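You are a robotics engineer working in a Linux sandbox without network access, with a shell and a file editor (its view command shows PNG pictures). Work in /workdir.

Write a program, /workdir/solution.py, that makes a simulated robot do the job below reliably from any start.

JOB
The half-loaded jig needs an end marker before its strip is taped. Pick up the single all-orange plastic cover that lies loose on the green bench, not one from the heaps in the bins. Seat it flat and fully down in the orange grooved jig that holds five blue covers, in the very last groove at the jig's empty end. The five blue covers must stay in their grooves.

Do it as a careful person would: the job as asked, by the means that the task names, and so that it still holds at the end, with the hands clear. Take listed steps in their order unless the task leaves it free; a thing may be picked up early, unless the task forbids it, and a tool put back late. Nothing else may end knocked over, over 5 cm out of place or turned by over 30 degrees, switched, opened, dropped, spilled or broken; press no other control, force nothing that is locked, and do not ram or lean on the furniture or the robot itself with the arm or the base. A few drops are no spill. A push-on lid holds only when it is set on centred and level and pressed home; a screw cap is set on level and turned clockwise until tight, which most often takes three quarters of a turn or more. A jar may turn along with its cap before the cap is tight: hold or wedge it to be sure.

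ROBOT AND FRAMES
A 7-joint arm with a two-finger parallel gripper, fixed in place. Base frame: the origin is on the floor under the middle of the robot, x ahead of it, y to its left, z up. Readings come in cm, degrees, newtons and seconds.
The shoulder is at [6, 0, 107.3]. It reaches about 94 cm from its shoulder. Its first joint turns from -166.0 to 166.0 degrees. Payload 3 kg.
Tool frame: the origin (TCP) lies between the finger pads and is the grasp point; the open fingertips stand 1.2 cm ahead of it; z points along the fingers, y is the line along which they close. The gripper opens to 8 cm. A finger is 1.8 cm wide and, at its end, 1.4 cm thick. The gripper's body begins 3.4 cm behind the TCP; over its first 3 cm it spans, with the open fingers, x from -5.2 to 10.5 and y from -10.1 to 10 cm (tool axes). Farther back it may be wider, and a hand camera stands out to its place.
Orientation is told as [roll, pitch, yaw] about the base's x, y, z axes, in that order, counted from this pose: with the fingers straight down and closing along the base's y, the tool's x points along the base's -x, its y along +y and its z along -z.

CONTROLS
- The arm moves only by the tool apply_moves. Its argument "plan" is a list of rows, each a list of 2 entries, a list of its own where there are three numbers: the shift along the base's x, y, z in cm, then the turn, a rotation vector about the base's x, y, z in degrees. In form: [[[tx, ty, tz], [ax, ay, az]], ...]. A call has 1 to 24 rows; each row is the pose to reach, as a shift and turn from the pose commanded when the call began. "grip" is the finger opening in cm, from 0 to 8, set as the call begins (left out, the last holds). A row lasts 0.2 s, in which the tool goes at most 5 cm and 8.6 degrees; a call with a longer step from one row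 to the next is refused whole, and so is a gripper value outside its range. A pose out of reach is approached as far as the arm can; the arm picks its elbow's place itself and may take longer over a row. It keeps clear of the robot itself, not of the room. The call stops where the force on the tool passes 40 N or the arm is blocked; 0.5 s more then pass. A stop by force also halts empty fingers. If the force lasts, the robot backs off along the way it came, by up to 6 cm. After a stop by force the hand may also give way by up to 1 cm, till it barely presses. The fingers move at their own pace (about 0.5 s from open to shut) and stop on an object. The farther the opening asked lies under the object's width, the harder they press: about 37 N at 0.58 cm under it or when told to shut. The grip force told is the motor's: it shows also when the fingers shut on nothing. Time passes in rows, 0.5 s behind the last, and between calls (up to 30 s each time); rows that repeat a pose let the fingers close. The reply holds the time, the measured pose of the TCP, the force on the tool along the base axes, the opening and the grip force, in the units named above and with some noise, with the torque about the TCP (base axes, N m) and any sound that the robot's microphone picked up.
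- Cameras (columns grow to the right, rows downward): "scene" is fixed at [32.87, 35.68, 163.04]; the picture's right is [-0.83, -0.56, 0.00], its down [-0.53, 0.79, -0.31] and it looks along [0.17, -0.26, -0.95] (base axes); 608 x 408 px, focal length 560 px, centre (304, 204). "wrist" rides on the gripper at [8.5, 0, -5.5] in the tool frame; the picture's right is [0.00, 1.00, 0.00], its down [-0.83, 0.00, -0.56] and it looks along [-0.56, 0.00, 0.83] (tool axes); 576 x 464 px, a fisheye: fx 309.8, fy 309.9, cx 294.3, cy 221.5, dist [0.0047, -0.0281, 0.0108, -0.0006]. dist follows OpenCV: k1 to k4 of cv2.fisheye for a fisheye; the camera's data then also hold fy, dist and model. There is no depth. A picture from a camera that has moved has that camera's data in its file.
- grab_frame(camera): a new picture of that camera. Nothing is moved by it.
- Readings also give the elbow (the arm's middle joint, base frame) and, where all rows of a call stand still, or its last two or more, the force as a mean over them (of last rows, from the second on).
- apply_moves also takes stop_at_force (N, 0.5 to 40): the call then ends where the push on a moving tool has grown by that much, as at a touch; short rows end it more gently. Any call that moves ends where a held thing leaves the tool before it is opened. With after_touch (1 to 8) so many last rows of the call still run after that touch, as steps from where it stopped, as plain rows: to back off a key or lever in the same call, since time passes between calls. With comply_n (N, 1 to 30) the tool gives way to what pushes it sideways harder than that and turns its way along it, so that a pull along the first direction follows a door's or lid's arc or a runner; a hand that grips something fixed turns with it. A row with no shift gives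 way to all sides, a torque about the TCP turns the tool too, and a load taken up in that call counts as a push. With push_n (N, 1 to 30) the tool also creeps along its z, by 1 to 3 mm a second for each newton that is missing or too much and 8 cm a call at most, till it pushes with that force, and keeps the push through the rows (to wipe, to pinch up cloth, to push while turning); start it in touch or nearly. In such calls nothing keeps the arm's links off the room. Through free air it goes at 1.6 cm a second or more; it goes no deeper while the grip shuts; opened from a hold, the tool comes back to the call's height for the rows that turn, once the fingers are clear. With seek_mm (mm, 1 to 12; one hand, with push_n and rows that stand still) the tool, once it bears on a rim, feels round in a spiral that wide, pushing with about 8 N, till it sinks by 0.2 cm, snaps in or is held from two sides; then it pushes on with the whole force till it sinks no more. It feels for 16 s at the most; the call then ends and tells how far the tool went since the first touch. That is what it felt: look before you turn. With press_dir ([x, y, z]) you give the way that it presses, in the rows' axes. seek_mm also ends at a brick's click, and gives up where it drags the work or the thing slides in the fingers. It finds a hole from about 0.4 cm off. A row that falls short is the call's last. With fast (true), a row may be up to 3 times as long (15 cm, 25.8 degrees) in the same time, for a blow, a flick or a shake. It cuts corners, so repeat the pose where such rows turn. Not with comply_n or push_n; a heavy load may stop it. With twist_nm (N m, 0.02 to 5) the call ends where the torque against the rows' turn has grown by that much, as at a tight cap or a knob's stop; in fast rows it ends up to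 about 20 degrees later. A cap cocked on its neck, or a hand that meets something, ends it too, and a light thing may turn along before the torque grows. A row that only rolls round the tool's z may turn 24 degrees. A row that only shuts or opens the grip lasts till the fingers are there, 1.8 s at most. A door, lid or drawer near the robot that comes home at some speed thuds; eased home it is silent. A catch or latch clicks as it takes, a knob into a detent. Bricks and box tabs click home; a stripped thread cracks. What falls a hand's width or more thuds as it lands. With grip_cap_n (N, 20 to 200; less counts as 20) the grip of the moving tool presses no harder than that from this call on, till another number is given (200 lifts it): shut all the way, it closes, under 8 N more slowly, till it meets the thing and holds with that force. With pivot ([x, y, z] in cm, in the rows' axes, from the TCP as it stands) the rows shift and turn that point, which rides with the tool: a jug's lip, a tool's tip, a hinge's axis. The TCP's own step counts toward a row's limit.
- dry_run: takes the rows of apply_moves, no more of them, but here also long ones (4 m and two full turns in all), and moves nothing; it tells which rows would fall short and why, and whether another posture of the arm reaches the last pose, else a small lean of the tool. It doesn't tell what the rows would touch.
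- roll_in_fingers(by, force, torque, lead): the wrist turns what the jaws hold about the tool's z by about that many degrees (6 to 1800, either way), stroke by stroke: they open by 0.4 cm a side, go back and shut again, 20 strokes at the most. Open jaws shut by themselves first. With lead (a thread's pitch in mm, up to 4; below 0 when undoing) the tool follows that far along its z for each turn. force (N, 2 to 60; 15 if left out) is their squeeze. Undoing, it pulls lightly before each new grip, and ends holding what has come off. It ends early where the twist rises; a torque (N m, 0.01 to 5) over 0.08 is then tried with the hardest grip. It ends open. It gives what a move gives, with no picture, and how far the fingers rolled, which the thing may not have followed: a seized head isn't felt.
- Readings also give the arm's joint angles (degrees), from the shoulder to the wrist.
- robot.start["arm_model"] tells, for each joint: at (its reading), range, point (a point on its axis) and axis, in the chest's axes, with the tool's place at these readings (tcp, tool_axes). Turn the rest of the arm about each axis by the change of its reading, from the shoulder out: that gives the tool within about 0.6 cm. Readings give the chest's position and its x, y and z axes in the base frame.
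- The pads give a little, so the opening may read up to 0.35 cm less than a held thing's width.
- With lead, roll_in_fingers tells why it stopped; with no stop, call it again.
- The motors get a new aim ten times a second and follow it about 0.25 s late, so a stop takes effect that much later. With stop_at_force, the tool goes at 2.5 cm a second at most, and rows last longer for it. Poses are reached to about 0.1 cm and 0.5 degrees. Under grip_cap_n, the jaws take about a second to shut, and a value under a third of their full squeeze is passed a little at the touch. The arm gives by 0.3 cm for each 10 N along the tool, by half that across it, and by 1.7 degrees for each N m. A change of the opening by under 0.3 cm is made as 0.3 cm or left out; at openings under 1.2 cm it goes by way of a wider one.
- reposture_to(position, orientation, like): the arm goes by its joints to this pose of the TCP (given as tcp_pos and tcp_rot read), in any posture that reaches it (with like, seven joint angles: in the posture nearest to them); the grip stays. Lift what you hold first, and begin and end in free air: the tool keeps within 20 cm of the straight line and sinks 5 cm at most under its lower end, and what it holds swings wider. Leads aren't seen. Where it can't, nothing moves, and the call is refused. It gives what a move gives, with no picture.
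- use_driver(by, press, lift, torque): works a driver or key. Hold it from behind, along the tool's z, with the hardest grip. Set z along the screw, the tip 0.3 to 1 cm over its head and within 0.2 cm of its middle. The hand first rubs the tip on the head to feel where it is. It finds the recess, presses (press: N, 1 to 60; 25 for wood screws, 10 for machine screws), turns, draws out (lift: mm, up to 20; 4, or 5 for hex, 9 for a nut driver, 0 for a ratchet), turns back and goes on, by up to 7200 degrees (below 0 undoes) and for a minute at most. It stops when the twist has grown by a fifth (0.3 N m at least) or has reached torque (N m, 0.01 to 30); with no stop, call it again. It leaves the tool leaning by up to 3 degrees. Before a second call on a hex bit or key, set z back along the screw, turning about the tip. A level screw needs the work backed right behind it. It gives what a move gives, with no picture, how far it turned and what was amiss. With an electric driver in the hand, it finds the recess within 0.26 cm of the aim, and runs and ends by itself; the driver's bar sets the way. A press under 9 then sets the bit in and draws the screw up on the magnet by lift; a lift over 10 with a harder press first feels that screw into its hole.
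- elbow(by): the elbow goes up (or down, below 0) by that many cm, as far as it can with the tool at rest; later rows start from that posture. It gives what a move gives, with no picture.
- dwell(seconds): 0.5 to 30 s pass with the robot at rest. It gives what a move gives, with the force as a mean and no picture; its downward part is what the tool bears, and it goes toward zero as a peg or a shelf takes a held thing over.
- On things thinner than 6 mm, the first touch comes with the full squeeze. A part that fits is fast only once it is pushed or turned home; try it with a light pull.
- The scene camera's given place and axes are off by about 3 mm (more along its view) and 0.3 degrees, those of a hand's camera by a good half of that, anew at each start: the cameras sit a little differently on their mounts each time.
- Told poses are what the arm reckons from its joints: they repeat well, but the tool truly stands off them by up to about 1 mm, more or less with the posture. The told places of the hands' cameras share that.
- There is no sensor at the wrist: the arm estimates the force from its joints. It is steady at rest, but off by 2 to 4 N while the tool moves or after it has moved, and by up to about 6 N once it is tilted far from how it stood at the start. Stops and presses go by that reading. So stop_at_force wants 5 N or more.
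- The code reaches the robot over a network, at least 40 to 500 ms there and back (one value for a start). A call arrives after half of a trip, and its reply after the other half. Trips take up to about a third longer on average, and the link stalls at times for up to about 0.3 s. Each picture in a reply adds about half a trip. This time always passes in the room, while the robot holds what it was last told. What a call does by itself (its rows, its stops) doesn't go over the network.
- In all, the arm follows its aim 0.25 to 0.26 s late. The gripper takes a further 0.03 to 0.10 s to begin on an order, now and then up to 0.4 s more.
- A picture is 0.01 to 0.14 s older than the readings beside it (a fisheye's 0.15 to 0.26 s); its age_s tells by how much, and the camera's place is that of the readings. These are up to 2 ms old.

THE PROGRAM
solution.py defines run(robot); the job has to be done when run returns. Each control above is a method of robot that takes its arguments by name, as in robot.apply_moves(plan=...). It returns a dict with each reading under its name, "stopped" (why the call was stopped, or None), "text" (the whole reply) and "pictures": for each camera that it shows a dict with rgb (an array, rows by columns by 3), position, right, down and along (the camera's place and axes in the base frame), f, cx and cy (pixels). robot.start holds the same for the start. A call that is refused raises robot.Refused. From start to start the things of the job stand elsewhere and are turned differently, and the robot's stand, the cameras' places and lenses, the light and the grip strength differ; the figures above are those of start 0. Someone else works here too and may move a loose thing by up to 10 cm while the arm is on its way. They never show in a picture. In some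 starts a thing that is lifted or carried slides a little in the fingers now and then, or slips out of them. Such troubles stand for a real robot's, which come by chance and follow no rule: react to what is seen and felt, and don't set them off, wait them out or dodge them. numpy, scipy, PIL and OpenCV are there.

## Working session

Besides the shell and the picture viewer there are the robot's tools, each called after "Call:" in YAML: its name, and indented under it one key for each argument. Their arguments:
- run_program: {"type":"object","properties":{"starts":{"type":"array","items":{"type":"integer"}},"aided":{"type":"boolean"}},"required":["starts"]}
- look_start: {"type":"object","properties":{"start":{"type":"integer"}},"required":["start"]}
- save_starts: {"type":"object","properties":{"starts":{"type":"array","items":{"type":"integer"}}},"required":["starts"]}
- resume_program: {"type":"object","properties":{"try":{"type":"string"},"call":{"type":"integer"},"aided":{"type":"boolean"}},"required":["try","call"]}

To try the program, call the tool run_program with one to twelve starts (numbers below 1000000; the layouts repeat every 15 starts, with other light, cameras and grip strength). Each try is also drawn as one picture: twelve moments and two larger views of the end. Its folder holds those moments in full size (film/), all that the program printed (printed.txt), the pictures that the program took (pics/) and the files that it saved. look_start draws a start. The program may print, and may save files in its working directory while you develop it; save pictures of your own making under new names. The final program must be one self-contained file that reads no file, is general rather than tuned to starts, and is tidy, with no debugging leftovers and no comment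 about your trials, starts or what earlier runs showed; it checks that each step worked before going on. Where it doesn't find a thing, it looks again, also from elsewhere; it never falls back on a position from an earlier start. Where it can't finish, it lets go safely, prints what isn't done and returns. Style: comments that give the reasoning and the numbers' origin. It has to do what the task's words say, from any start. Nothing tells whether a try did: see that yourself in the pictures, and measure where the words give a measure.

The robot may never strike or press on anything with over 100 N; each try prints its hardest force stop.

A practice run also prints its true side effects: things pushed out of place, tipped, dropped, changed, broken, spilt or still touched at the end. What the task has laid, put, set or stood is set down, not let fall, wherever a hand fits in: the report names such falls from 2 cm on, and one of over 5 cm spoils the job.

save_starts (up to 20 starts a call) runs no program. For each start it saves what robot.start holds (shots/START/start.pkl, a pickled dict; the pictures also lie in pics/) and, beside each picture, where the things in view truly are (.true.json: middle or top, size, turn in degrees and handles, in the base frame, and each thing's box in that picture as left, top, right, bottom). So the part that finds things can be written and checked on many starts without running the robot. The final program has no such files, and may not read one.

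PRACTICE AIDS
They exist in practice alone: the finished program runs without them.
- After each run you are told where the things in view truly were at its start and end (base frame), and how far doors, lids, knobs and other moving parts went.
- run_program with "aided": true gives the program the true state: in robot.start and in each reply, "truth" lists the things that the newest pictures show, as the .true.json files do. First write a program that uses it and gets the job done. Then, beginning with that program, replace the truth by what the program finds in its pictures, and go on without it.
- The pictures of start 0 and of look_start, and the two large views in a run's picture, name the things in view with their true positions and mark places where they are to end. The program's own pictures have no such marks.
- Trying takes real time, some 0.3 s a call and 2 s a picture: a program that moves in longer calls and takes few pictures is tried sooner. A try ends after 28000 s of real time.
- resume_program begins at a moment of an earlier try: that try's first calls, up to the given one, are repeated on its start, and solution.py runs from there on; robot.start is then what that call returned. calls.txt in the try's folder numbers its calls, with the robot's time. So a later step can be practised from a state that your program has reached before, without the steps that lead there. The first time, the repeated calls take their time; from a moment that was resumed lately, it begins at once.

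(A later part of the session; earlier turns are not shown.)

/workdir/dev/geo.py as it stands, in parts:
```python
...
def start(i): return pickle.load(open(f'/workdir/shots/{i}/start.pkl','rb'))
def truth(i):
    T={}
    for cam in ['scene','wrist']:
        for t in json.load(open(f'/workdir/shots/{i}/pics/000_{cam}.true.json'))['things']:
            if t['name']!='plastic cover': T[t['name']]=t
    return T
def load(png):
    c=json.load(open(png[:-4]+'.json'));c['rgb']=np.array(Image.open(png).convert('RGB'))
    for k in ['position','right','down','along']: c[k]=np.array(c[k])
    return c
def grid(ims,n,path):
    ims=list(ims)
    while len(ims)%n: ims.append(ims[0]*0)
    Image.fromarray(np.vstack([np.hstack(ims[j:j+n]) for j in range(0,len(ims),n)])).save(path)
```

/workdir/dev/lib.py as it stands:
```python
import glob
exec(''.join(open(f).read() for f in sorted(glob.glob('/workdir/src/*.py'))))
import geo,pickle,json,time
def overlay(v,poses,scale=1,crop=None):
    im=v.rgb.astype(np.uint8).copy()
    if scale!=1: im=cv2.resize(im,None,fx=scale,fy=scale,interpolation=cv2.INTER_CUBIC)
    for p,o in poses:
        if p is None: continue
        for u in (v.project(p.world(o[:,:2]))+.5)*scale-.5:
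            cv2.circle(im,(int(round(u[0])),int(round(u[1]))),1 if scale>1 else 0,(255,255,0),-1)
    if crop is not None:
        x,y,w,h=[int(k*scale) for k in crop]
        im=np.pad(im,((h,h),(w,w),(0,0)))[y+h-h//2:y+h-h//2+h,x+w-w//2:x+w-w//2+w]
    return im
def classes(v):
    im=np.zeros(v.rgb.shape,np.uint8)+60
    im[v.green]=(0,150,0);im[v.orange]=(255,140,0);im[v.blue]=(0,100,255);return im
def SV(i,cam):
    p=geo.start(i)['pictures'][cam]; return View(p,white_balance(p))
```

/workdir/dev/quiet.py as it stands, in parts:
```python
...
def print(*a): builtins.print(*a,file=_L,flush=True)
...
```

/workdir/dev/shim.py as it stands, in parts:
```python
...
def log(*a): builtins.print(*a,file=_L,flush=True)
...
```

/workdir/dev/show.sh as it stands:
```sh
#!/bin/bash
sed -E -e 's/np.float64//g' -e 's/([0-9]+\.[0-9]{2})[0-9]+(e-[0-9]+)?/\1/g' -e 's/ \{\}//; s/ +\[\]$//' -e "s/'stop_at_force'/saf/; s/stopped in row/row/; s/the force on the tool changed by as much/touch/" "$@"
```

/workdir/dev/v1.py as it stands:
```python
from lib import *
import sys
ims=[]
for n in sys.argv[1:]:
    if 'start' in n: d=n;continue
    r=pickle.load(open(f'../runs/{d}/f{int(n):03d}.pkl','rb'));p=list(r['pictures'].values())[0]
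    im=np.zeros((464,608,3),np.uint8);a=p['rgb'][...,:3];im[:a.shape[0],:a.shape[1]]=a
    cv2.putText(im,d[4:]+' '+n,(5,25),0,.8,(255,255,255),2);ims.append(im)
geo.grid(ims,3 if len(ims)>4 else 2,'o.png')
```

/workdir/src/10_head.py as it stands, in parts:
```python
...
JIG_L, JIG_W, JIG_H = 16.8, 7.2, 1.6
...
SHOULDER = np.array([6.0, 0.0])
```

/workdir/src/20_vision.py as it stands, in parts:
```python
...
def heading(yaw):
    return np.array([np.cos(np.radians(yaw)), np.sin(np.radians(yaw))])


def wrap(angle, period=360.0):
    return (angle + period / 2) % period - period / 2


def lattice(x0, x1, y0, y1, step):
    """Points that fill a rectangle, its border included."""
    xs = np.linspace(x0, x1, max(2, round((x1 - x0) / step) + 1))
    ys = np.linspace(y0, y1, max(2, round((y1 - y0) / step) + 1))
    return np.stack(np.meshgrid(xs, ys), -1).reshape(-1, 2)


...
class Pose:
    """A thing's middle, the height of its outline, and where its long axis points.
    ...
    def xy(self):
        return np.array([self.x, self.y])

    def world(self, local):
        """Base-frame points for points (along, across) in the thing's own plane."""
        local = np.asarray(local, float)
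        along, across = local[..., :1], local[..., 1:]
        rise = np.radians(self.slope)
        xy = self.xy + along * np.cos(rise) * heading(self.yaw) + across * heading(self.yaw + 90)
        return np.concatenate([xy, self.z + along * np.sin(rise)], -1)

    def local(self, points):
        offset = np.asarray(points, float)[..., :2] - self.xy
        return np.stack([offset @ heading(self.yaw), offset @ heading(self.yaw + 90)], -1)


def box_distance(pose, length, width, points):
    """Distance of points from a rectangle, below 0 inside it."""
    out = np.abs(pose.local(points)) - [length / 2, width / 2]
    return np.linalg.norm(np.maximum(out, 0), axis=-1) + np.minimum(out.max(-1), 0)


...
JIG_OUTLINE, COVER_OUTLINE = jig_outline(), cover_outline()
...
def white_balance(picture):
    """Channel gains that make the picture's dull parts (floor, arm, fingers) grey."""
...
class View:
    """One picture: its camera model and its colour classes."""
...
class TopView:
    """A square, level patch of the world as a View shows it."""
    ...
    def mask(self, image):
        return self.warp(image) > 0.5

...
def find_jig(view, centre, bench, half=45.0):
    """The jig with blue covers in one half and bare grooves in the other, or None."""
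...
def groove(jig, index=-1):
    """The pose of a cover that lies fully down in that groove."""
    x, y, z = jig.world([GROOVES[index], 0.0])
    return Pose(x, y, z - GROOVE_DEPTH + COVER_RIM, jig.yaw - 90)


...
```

View /workdir/dev/o.png

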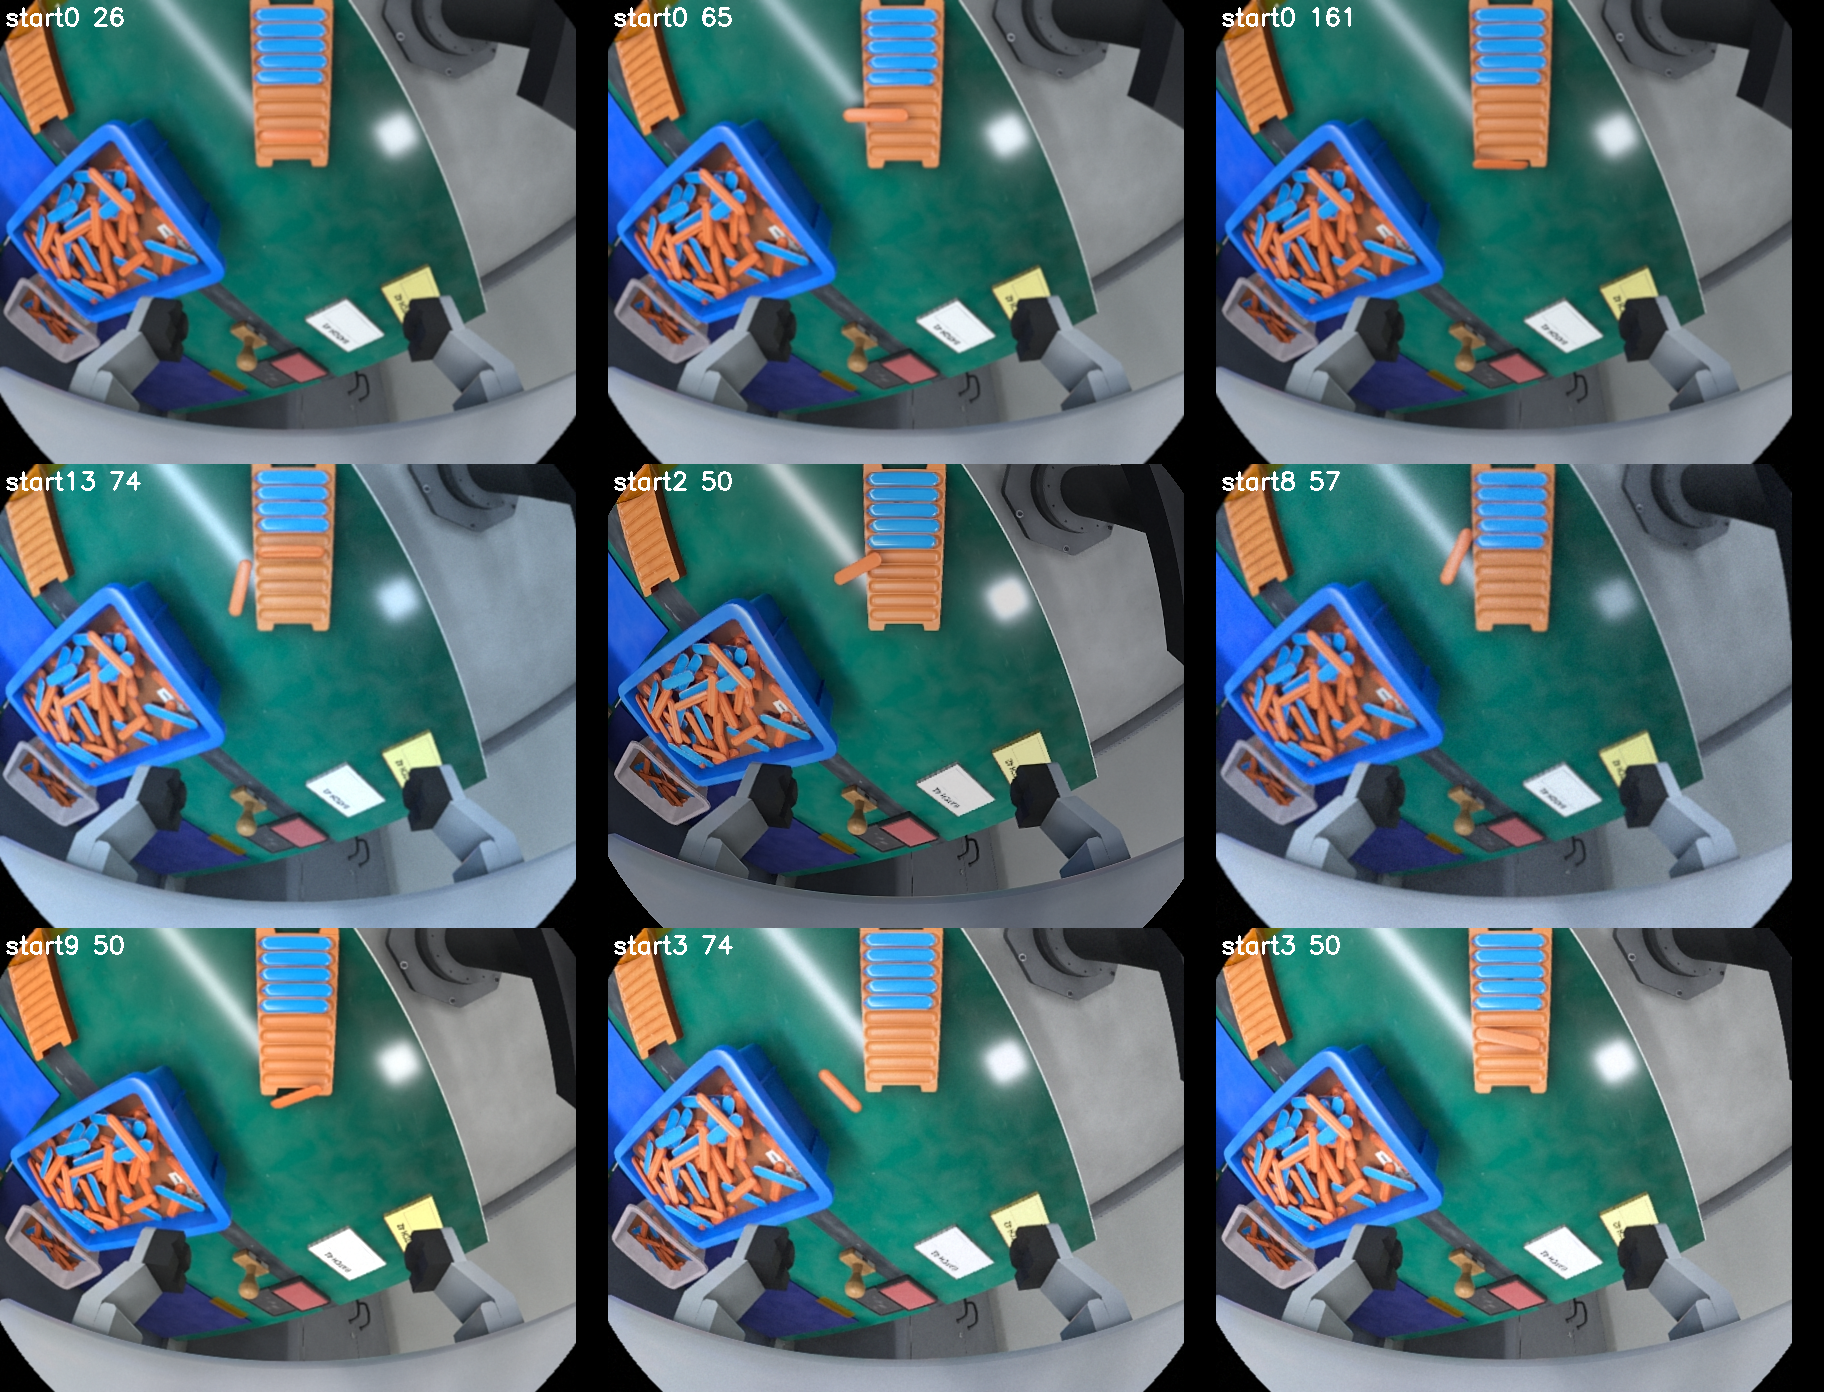

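```bash
cd /workdir; grep -h RES runs/014_start3/log.txt | bash dev/show.sh; sed -n '/PIC 74/,/PIC 102/p' runs/014_start3/log.txt | bash dev/show.sh; echo; sed -n '/PIC 50/,/PIC 74/p' runs/014_start13/log.txt | bash dev/show.sh
```

```text
RES pick from [76.0, 76.5] t 0 [-10.3  -9.2] -36 z 77.22 w 6.05 6.05 -> [80.1, 80.8] 2
RES pick from [77.3, 77.8] t 0 [ 5.3 -0.1] 0 z None w 6.05 6.05 -> [79.7, 80.2] 0
RES pick from [77.3, 78.3] t 11 [ 2.6 -0.3] -12 z None w 6.05 6.05 -> [79.8, 80.7] 7
RES pick from [76.0, 76.5] t 180 [ 8.7 -6.5] -52 z 80.5 w 0.0 0.0 -> [76.0, 76.5] 180
RES pick from [76.0, 76.5] t 180 [ 8.7 -6.5] -52 z 80.63 w 0.0 0.0 -> [76.0, 76.5] 180
RES pick from [76.0, 76.5] t 180 [ 8.7 -6.5] -52 z 80.66 w 0.0 0.0 -> [76.0, 76.5] 180
RES pick from [76.0, 76.5] t 180 [ 8.7 -6.5] -52 z 80.61 w 0.0 0.0 -> [76.0, 76.5] 180
RES pick from [76.0, 76.5] t 180 [ 8.7 -6.5] -52 z 80.65 w 0.0 0.0 -> [76.0, 76.5] 180
RES GAVE UP
PIC 74 over
  [75] t=76 [11.18, 61.66, 100.97] [0.1, -0.1, 145.6] F [0.5, 0.5, -0.4] w 7.96 0.1
  [76] look wrist T [11.0, 69.7, 76.2] y-176 t180 z[76.0, 76.5] rel(6.5,2.2)
  [77] t=78 [11.02, 69.69, 88.14] [0.2, -0.3, 93.9] F [0.3, 0.5, 0.7] w 7.96 0.1
  [78] t=80 [11.04, 69.68, 88.14] [0.2, -0.3, 94.0] F [0.1, 0.5, 0.6] w 7.57 0.1 {'grip': 7.6}
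  [79] look wrist T [11.0, 69.7, 76.2] y-176 t180 z[76.0, 76.5] rel(6.5,2.2)
PIC 79 hover
  [80] t=81 [11.0, 69.66, 81.47] [0.2, -0.3, 94.0] F [0.5, -0.2, -0.4] w 7.57 0.1
  [81] look wrist T [11.0, 69.7, 76.2] y-176 t180 z[76.0, 76.5] rel(6.5,2.2)
PIC 81 near
  [82] t=82 [11.02, 69.71, 80.63] [0.0, -0.4, 93.9] F [0.1, -0.6, 0.4] w 7.57 0.1 {saf: 6} row 1: touch a
  [83] look wrist T [11.0, 69.7, 76.2] y-176 t180 z[76.0, 76.5] rel(6.5,2.2)
PIC 83 low
  [84] t=85 [11.0, 69.7, 80.5] [-0.5, -0.5, 93.7] F [-0.9, -1.4, 0.1] w 7.57 0.0 {saf: 6.0} row 9: touch a
  [85] look wrist T [11.0, 69.7, 76.2] y-176 t180 z[76.0, 76.5] rel(6.5,2.2)
PIC 85 touch
  [86] t=87 [11.02, 69.61, 80.48] [-0.1, -0.3, 93.9] F [-0.4, -1.3, -0.5] w 0.0 21.0 {'grip': 0}
  [87] t=88 [10.92, 69.69, 81.24] [0.6, -0.4, 94.0] F [-0.1, -0.4, -0.6] w 0.0 20.7
  [88] look wrist T [11.0, 69.7, 76.2] y-176 t180 z[76.0, 76.5] rel(6.5,2.2)
PIC 88 held
RES pick from [76.0, 76.5] t 180 [ 8.7 -6.5] -52 z 80.5 w 0.0 0.0 -> [76.0, 76.5] 180
  [89] t=89 [11.03, 69.68, 88.21] [0.6, -0.4, 93.9] F [-0.9, 0.0, 0.8] w 0.0 20.4
  [90] look wrist T [11.0, 69.7, 76.2] y-176 t180 z[76.0, 76.5] rel(6.5,2.2)
  [91] t=90 [11.01, 69.68, 88.2] [0.3, 0.0, 94.4] F [-1.1, 0.1, 0.6] w 0.0 20.5
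  [92] t=92 [11.02, 69.69, 88.19] [0.7, 0.3, 94.4] F [-1.0, -0.4, 0.4] w 7.58 0.1 {'grip': 7.6}
  [93] look wrist T [11.0, 69.7, 76.2] y-176 t180 z[76.0, 76.5] rel(6.5,2.2)
PIC 93 hover
  [94] t=93 [11.0, 69.69, 81.51] [0.3, 0.2, 94.4] F [0.1, 0.6, -0.2] w 7.58 0.1
  [95] look wrist T [11.0, 69.7, 76.2] y-176 t180 z[76.0, 76.5] rel(6.5,2.2)
PIC 95 near
  [96] t=95 [11.0, 69.67, 80.74] [0.3, 0.2, 94.4] F [0.5, 0.5, 0.4] w 7.58 0.0 {saf: 6} row 1: touch a
  [97] look wrist T [11.0, 69.7, 76.2] y-176 t180 z[76.0, 76.5] rel(6.5,2.2)
PIC 97 low
  [98] t=97 [11.01, 69.74, 80.63] [-0.2, 0.1, 94.0] F [-0.1, -0.1, 1.4] w 7.58 0.0 {saf: 6.0} row 9: touch a
  [99] look wrist T [11.0, 69.7, 76.2] y-176 t180 z[76.0, 76.5] rel(6.5,2.2)
PIC 99 touch
  [100] t=99 [11.03, 69.71, 80.67] [-0.1, 0.3, 94.3] F [-0.4, -1.2, 2.3] w 0.0 20.3 {'grip': 0}
  [101] t=100 [11.06, 69.66, 81.21] [0.6, 0.2, 94.3] F [1.8, 1.3, 0.3] w 0.0 20.5
  [102] look wrist T [11.0, 69.7, 76.2] y-176 t180 z[76.0, 76.5] rel(6.5,2.2)
PIC 102 held

PIC 50 over
  [51] t=63 [11.16, 66.67, 100.96] [0.2, 0.0, 145.9] F [-0.8, -0.4, 0.3] w 8.0 0.0
  [52] look wrist T [14.4, 68.3, 77.8] y38 t0 z[77.6, 78.1] rel(3.2,-4.2)
  [53] t=65 [14.33, 68.34, 88.13] [0.3, 0.0, 128.0] F [-0.9, -1.4, 1.1] w 8.0 0.1
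  [54] t=67 [14.33, 68.34, 88.14] [0.2, 0.0, 128.0] F [-0.9, -1.4, 1.1] w 7.6 0.1 {'grip': 7.6}
  [55] look wrist T [14.4, 68.3, 77.8] y38 t0 z[77.6, 78.1] rel(3.2,-4.2)
PIC 55 hover
  [56] t=68 [14.36, 68.3, 81.46] [0.2, 0.0, 128.0] F [-0.3, -1.1, 1.0] w 7.6 0.0
  [57] look wrist T [14.4, 68.3, 77.8] y38 t0 z[77.6, 78.1] rel(3.2,-4.2)
PIC 57 near
  [58] t=70 [14.35, 68.3, 81.47] [0.2, 0.0, 128.0] F [-0.6, -1.0, 1.0] w 6.9 0.0 {'grip': 6.9}
  [59] t=71 [14.39, 68.33, 79.49] [0.2, 0.0, 128.0] F [-1.6, -0.5, -0.1] w 6.9 0.1 {saf: 6}
  [60] look wrist T [14.4, 68.3, 77.8] y38 t0 z[77.6, 78.1] rel(3.2,-4.2)
PIC 60 low
  [61] t=75 [14.3, 68.34, 78.8] [0.3, 0.0, 128.0] F [-0.1, -0.9, 2.9] w 6.9 0.1 {saf: 6.0}
  [62] look wrist T [14.4, 68.3, 77.8] y38 t0 z[77.6, 78.1] rel(3.2,-4.2)
PIC 62 touch
  [63] t=77 [14.3, 68.34, 78.81] [0.3, 0.1, 128.0] F [-0.4, -1.3, 4.2] w 6.05 35.5 {'grip': 0}
  [64] t=79 [14.31, 68.3, 81.17] [0.2, 0.1, 128.0] F [-0.4, -1.7, 0.7] w 6.05 35.5
  [65] look wrist T [14.4, 68.2, 80.3] y38 t0 z[80.0, 80.5] rel(3.1,-4.3)
PIC 65 held
RES pick from [77.6, 78.1] t 0 [ 2.3 -3.2] -18 z None w 6.05 6.05 -> [80.0, 80.5] 0
  [66] t=81 [11.92, 70.63, 81.2] [0.0, 0.0, 177.8] F [-0.4, -1.0, -0.3] w 6.05 36.1
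  [67] t=83 [11.92, 70.63, 81.19] [0.0, 0.0, 178.3] F [-0.1, -1.1, 0.2] w 8.0 0.1 {'grip': 8}
  [68] look wrist T [14.1, 71.1, 76.2] y130 t0 z[76.0, 76.5] rel(5.3,-2.4)
PIC 68 dropped
  [69] t=85 [11.18, 66.63, 88.18] [-0.1, -0.1, 145.6] F [0.0, -1.1, 0.8] w 8.0 0.0
  [70] look wrist T [14.1, 71.1, 76.2] y130 t0 z[76.0, 76.5] rel(5.3,-2.4)
PIC 70 jighover
  [71] t=86 [11.11, 66.68, 83.96] [0.1, 0.0, 145.6] F [-0.7, -0.6, 0.0] w 8.0 0.1
  [72] look wrist T [14.1, 71.1, 76.2] y130 t0 z[76.0, 76.5] rel(5.3,-2.4)
PIC 72 jiglow
  [73] t=88 [11.14, 66.64, 100.99] [0.1, 0.0, 145.6] F [-1.1, -1.2, 0.4] w 8.0 0.1
  [74] look wrist T [14.1, 71.1, 76.2] y130 t0 z[76.0, 76.5] rel(5.3,-2.4)
PIC 74 over
```

```bash
cd /workdir/dev; python v1.py 014_start13 50 57 60 62 65 68 014_start3 81 85 88
```

```text
(no output)
```

View /workdir/dev/o.png

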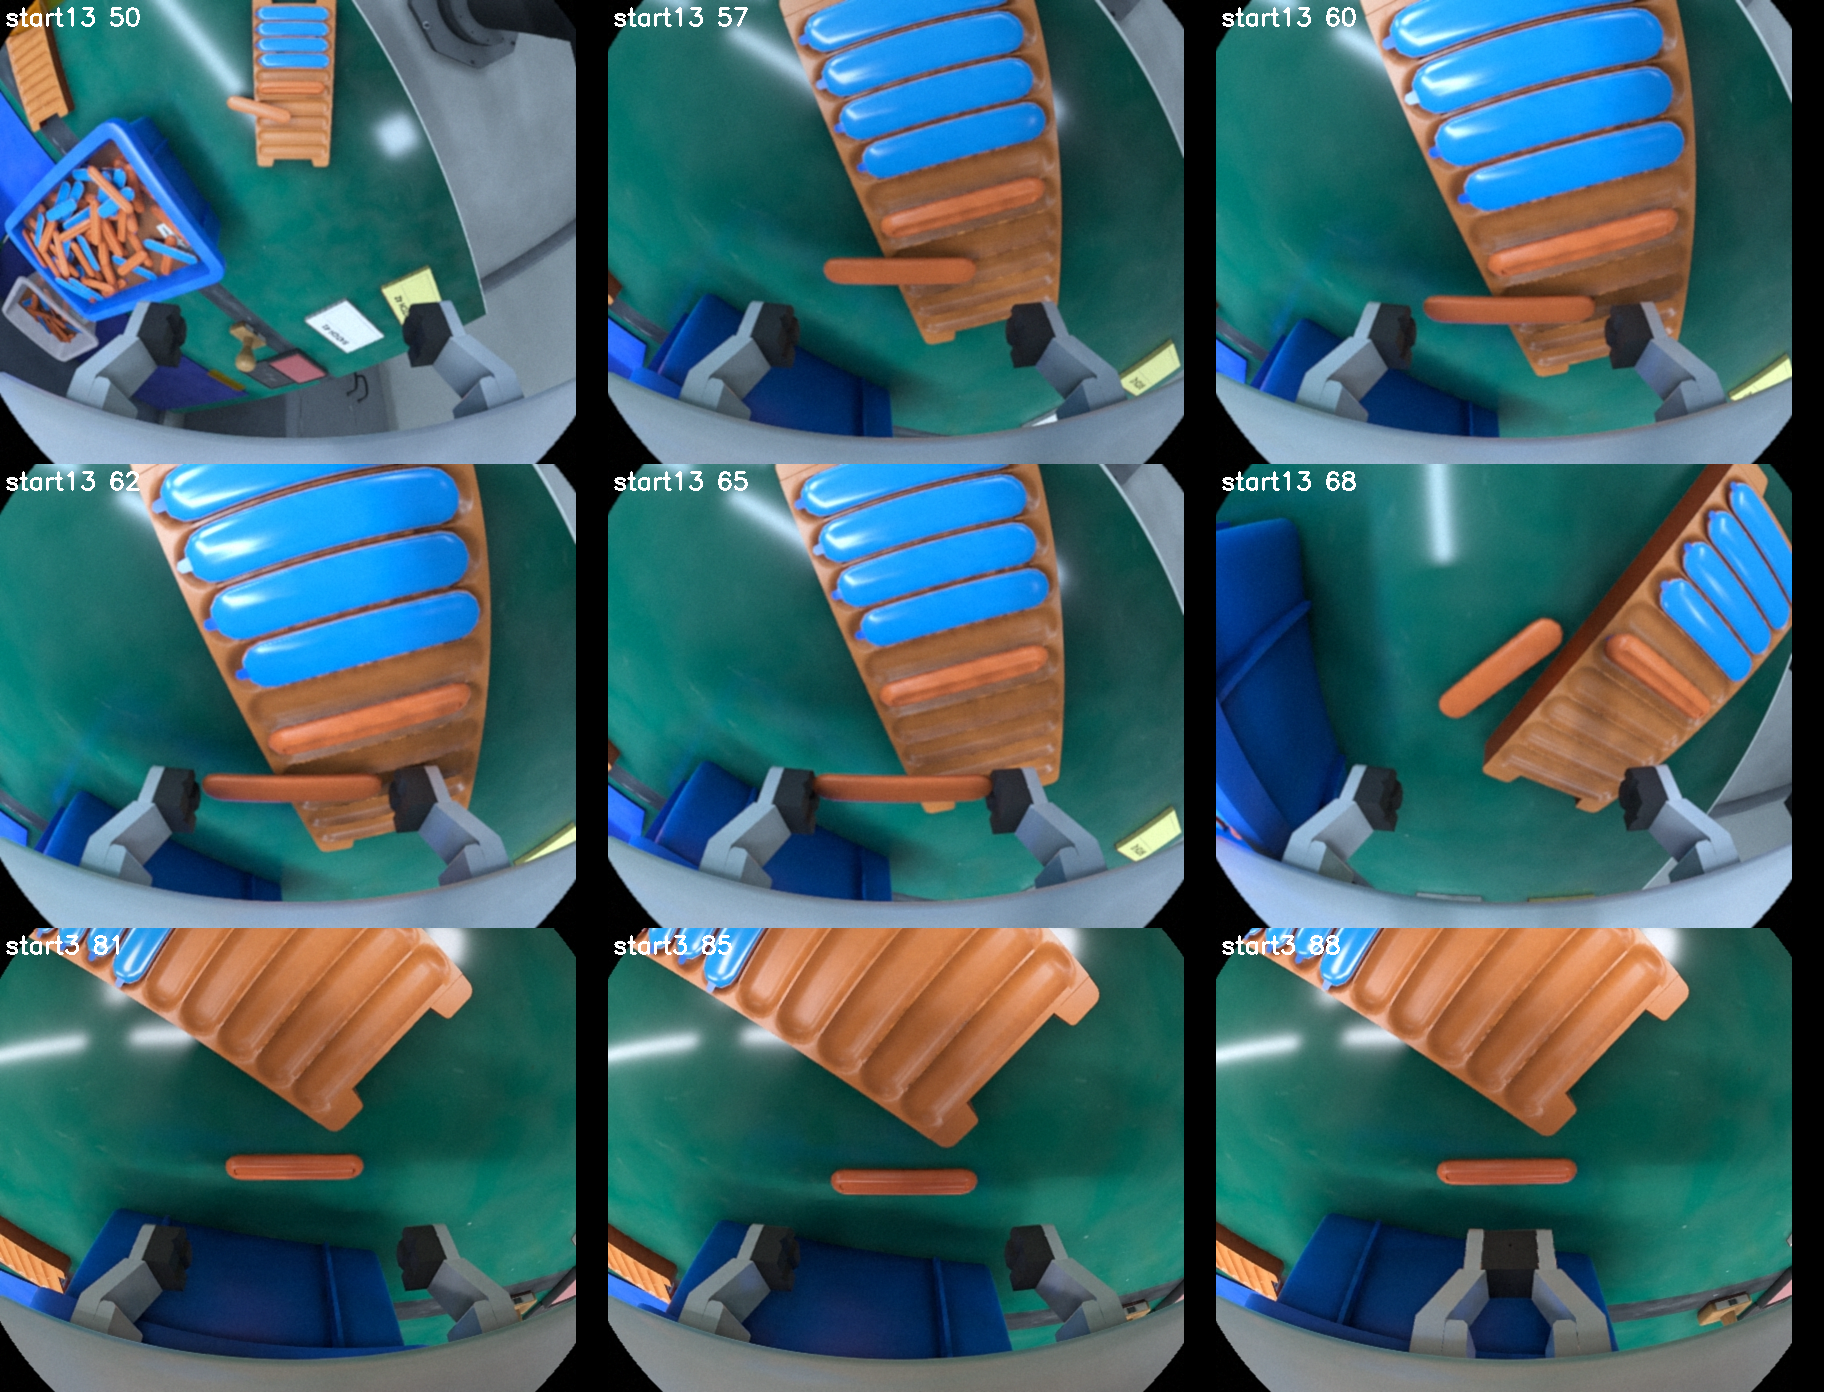

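```bash
cd /workdir/dev; sed -n '/PIC 26/,/PIC 46/p' ../runs/014_start13/log.txt | bash show.sh; python v1.py 014_start13 38 41 44 48
```

```text
PIC 26 over
  [27] t=35 [11.22, 66.55, 100.99] [-0.1, 0.1, 145.5] F [-0.6, -0.9, 0.0] w 7.96 0.1
  [28] look wrist T [10.5, 66.3, 77.9] y-33 t0 z[77.6, 78.1] rel(-0.7,-2.2)
  [29] t=38 [10.49, 66.33, 88.21] [0.2, -0.2, 56.8] F [0.3, -1.0, 1.0] w 7.96 0.0
  [30] t=40 [10.5, 66.32, 88.21] [0.2, -0.2, 56.9] F [0.4, -1.2, 0.8] w 7.56 0.0 {'grip': 7.6}
  [31] look wrist T [10.5, 66.3, 77.9] y-33 t0 z[77.6, 78.1] rel(-0.7,-2.2)
PIC 31 hover
  [32] t=41 [10.52, 66.27, 81.51] [0.0, 0.0, 56.9] F [-0.1, 0.1, 0.5] w 7.56 0.0
  [33] look wrist T [10.5, 66.3, 77.9] y-33 t0 z[77.6, 78.1] rel(-0.7,-2.2)
PIC 33 near
  [34] t=43 [10.5, 66.26, 81.52] [0.0, 0.0, 56.9] F [-0.3, 0.2, 0.3] w 6.86 0.1 {'grip': 6.9}
  [35] t=45 [10.48, 66.28, 79.54] [0.0, 0.0, 56.9] F [0.0, -0.6, 0.7] w 6.86 0.0 {saf: 6}
  [36] look wrist T [10.5, 66.3, 77.9] y-33 t0 z[77.6, 78.1] rel(-0.7,-2.2)
PIC 36 low
  [37] t=49 [10.43, 66.29, 79.0] [-0.4, 0.0, 56.8] F [-0.2, -2.1, 1.6] w 6.86 0.0 {saf: 6.0} row 15: touch
  [38] look wrist T [10.5, 66.3, 77.9] y-33 t0 z[77.6, 78.1] rel(-0.7,-2.2)
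PIC 38 touch
  [39] t=50 [10.43, 66.34, 79.02] [-0.3, 0.0, 56.8] F [-0.7, -1.4, 1.0] w 6.05 36.0 {'grip': 0}
  [40] t=52 [10.42, 66.33, 81.15] [0.1, 0.0, 56.9] F [-0.5, -1.9, 1.4] w 6.05 35.9
  [41] look wrist T [10.4, 66.4, 80.0] y-33 t0 z[79.7, 80.3] rel(-0.6,-2.0)
PIC 41 held
RES pick from [77.6, 78.1] t 0 [4.4 0.6] -88 z 79.0 w 6.05 6.05 -> [79.7, 80.3] 0
  [42] t=55 [14.18, 68.31, 81.17] [0.2, 0.0, 145.9] F [0.1, -0.3, 0.9] w 6.05 36.0
  [43] t=57 [14.16, 68.32, 81.17] [0.2, 0.0, 145.9] F [-0.4, -0.4, 1.2] w 8.0 0.1 {'grip': 8}
  [44] look wrist T [14.4, 68.3, 77.8] y38 t0 z[77.6, 78.1] rel(3.2,-4.2)
PIC 44 dropped
  [45] t=58 [11.16, 66.72, 88.19] [0.1, 0.0, 145.9] F [-0.4, -0.7, 1.4] w 8.0 0.0
  [46] look wrist T [14.4, 68.3, 77.8] y38 t0 z[77.6, 78.1] rel(3.2,-4.2)
PIC 46 jighover
```

View /workdir/dev/o.png

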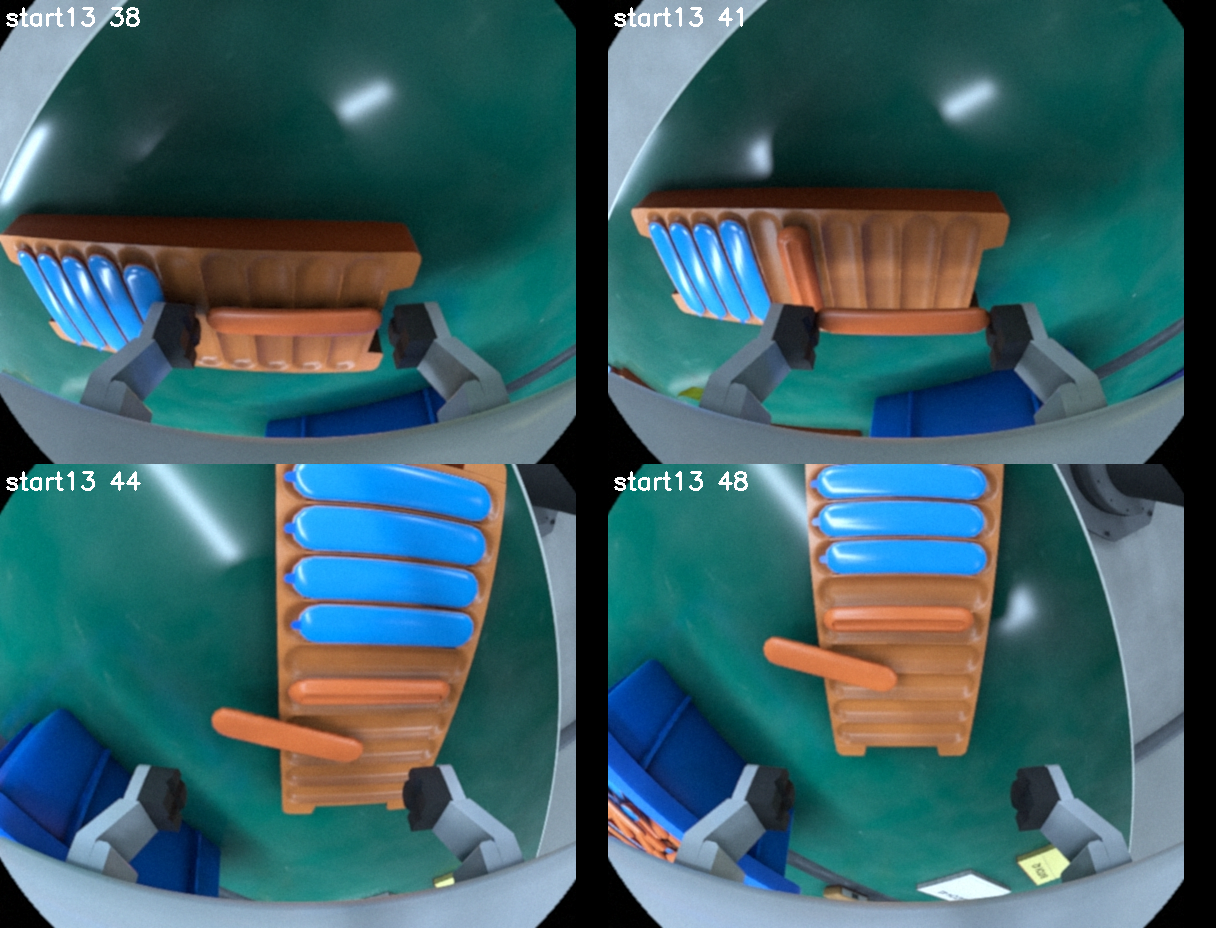

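```bash
cd /workdir/dev; cat > s1.py <<'E'
from lib import *
rng=np.random.default_rng(0)
# cover starts in the jig frame
S=[]
for i in range(15):
    T=geo.truth(i)
    j=[t for n,t in T.items() if 'jig number 2' in n]; c=[t for n,t in T.items() if 'filmless' in n]
    if not j or not c: print(i,list(T)); continue
    j,c=j[0],c[0]
    gy=10.5 if abs(wrap(j['yaw']-10.5,90))<10 else 55.5
    J=Pose(*j['centre'],gy+90)
    print(i,np.round(J.local(c['centre']),1),round(wrap(c['yaw']-J.yaw,180)),'reach',round(np.linalg.norm(np.array(c['centre'][:2])-SHOULDER),1),J.yaw)
    S.append((J.local(c['centre']),c['yaw']-J.yaw,J.local(SHOULDER)))
J1=Pose(24.6,64.3,0,145.5)
a,b=np.array([13.8,79.6]),np.array([32.5,76.3]);u=(b-a)/np.linalg.norm(b-a);n=np.array([-u[1],u[0]])
ctr=(a+b)/2+n*13
B=Pose(*J1.local(ctr),0,np.degrees(np.arctan2(u[1],u[0]))-145.5);print(B)
J=Pose(0,0,0,0)
body=np.vstack([np.c_[p,np.full(len(p),h)] for p,h in ((lattice(-2.8,2.8,-10.1,10.1,1.4),4.6),(lattice(-10.5,-2.8,-1.8,1.8,1),4.6),(lattice(2.8,5.2,-1.8,1.8,1),5.1))])
def room(xy,yaw,pitch,op,h=0):
    f=lattice(-.9,.9,-1.4,1.4,.7) if op==0 else np.vstack([lattice(-.9,.9,s*op/2,s*(op/2+1.4),.7) if s>0 else lattice(-.9,.9,-op/2-1.4,-op/2,.7) for s in(1,-1)])
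    P=Rotation.from_euler('xyz',[0,pitch,yaw],degrees=True).apply(np.vstack([body,np.c_[f,0*f[:,0]]]))+[*xy,h]
    r=box_distance(B,19,26,P[P[:,2]<7.9]).min()-.7
    return min(r,box_distance(J,JIG_L,JIG_W,P[P[:,2]<2.1]).min()-.2)
from collections import Counter
C=Counter()
for k in range(1500):
    p,y,sh=S[k%len(S)];q=p+rng.uniform(5,10)*heading(rng.uniform(0,360));y+=rng.uniform(-45,45)
    c=Pose(*q,0,y);o=c.world(COVER_OUTLINE[:,:2])
    if box_distance(J,JIG_L,JIG_W,o).min()<1 or box_distance(B,19,26,o).min()<0: continue
    if np.linalg.norm(q-sh)>80: C['far']+=1;continue
    if max(room(q,y+t,0,7.6) for t in(90,270))>0: C['ends']+=1;continue
    for pit in (0,-12,25):
        if max(room(c.world([a,0])[:2],t,pit,0,.5) for a in(-2.4,-1,0,1,2.4) for t in range(0,360,10))>0: C['nudge%d'%pit]+=1;break
    else: C['none']+=1
print(C)
E
python s1.py
```

```text
0 [-15.3 -13.1] -82 reach 60.4 100.5
1 [-12.7 -10.6] -6 reach 74.6 145.5
2 [-14.9 -13.8] -44 reach 66.4 145.5
3 [-10.3  -9.2] 54 reach 64.9 145.5
4 [-10.6  -9.6] 42 reach 64.2 100.5
5 ['filmless cover', 'tenth groove of jig 2', 'batch ticket pad']
6 ['filmless cover', 'tenth groove of jig 2']
7 [-10.7  -8.8] -40 reach 64.5 145.5
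8 [-10.1  -9.3] 66 reach 67.0 145.5
9 [-13.5 -13.2] -46 reach 63.6 145.5
10 [-12.5 -12.2] 36 reach 69.5 145.5
11 [-14.3  -8.9] 14 reach 63.8 145.5
12 [-12.5  -8. ] -26 reach 65.3 145.5
13 [-12.5  -7. ] -40 reach 67.0 145.5
14 [-12.2  -6.8] 68 reach 66.5 145.5
Pose(x=np.float64(14.315792670740267), y=np.float64(-22.258280664608698), z=0, yaw=np.float64(-155.50797980144134), slope=0.0)
Counter({'ends': 1043, 'nudge0': 212, 'far': 20, 'nudge-12': 5, 'nudge25': 1})
```

```bash
cd /workdir/dev; cat > m1.py <<'E'
from lib import *
import re
def frames(run,tags):
    out=[]
    L=open(f'../runs/{run}/log.txt').read()
    for n,tag in re.findall(r'PIC (\d+) (\w+)',L):
        if tag in tags: out.append((int(n),tag))
    return out
def frame(run,n):
    r=pickle.load(open(f'../runs/{run}/f{n:03d}.pkl','rb'));i=int(run.split('start')[1])
    cam,p=list(r['pictures'].items())[0]
    T={t['name']:t for t in r.get('truth',[]) if t['name']!='plastic cover'}
    return View(p,white_balance(geo.start(i)['pictures'][cam])),T
if __name__=='__main__':
  ims=[]
  for run in ['014_start0','014_start2','014_start3','014_start8','014_start9','014_start13']:
    i=int(run.split('start')[1]);s=SV(i,'scene');w,T=frame(run,frames(run,['over'])[0][0])
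    jig=find_jig(w,w.position[:2],76) or find_jig(s,s.position[:2],76)
    im=None
    for k,v in enumerate((s,w)):
        top=TopView(v,jig.xy,83.5,30,.15)
        deep=v.blue&(v.g-v.r<0.55*(v.b-v.r))
        if im is None: im=np.zeros(top.xy.shape[:2]+(3,),np.uint8)
        im[...,2 if k else 0]=255*top.mask(deep)
        if k==0: im[...,1]=90*top.mask(v.green)
    J1=Pose(24.6,64.3,0,145.5)
    for p in jig.world(J1.local(np.array([[13.8,79.6],[32.5,76.3]]))):
        cv2.circle(im,tuple(np.rint((p[:2]-top.corner)/top.cell).astype(int).tolist()),3,(255,255,0),-1)
    body=np.vstack([lattice(-2.8,2.8,-10.1,10.1,1.4),lattice(-10.5,5.2,-1.6,1.6,1)])
    for p in Pose(*groove(jig).xy,0,jig.yaw).world(body):
        cv2.circle(im,tuple(np.rint((p[:2]-top.corner)/top.cell).astype(int).tolist()),1,(255,255,255),-1)
    ims.append(im[::-1].copy())
  geo.grid(ims,3,'o.png')
E
python m1.py
```

```text
(no output)
```

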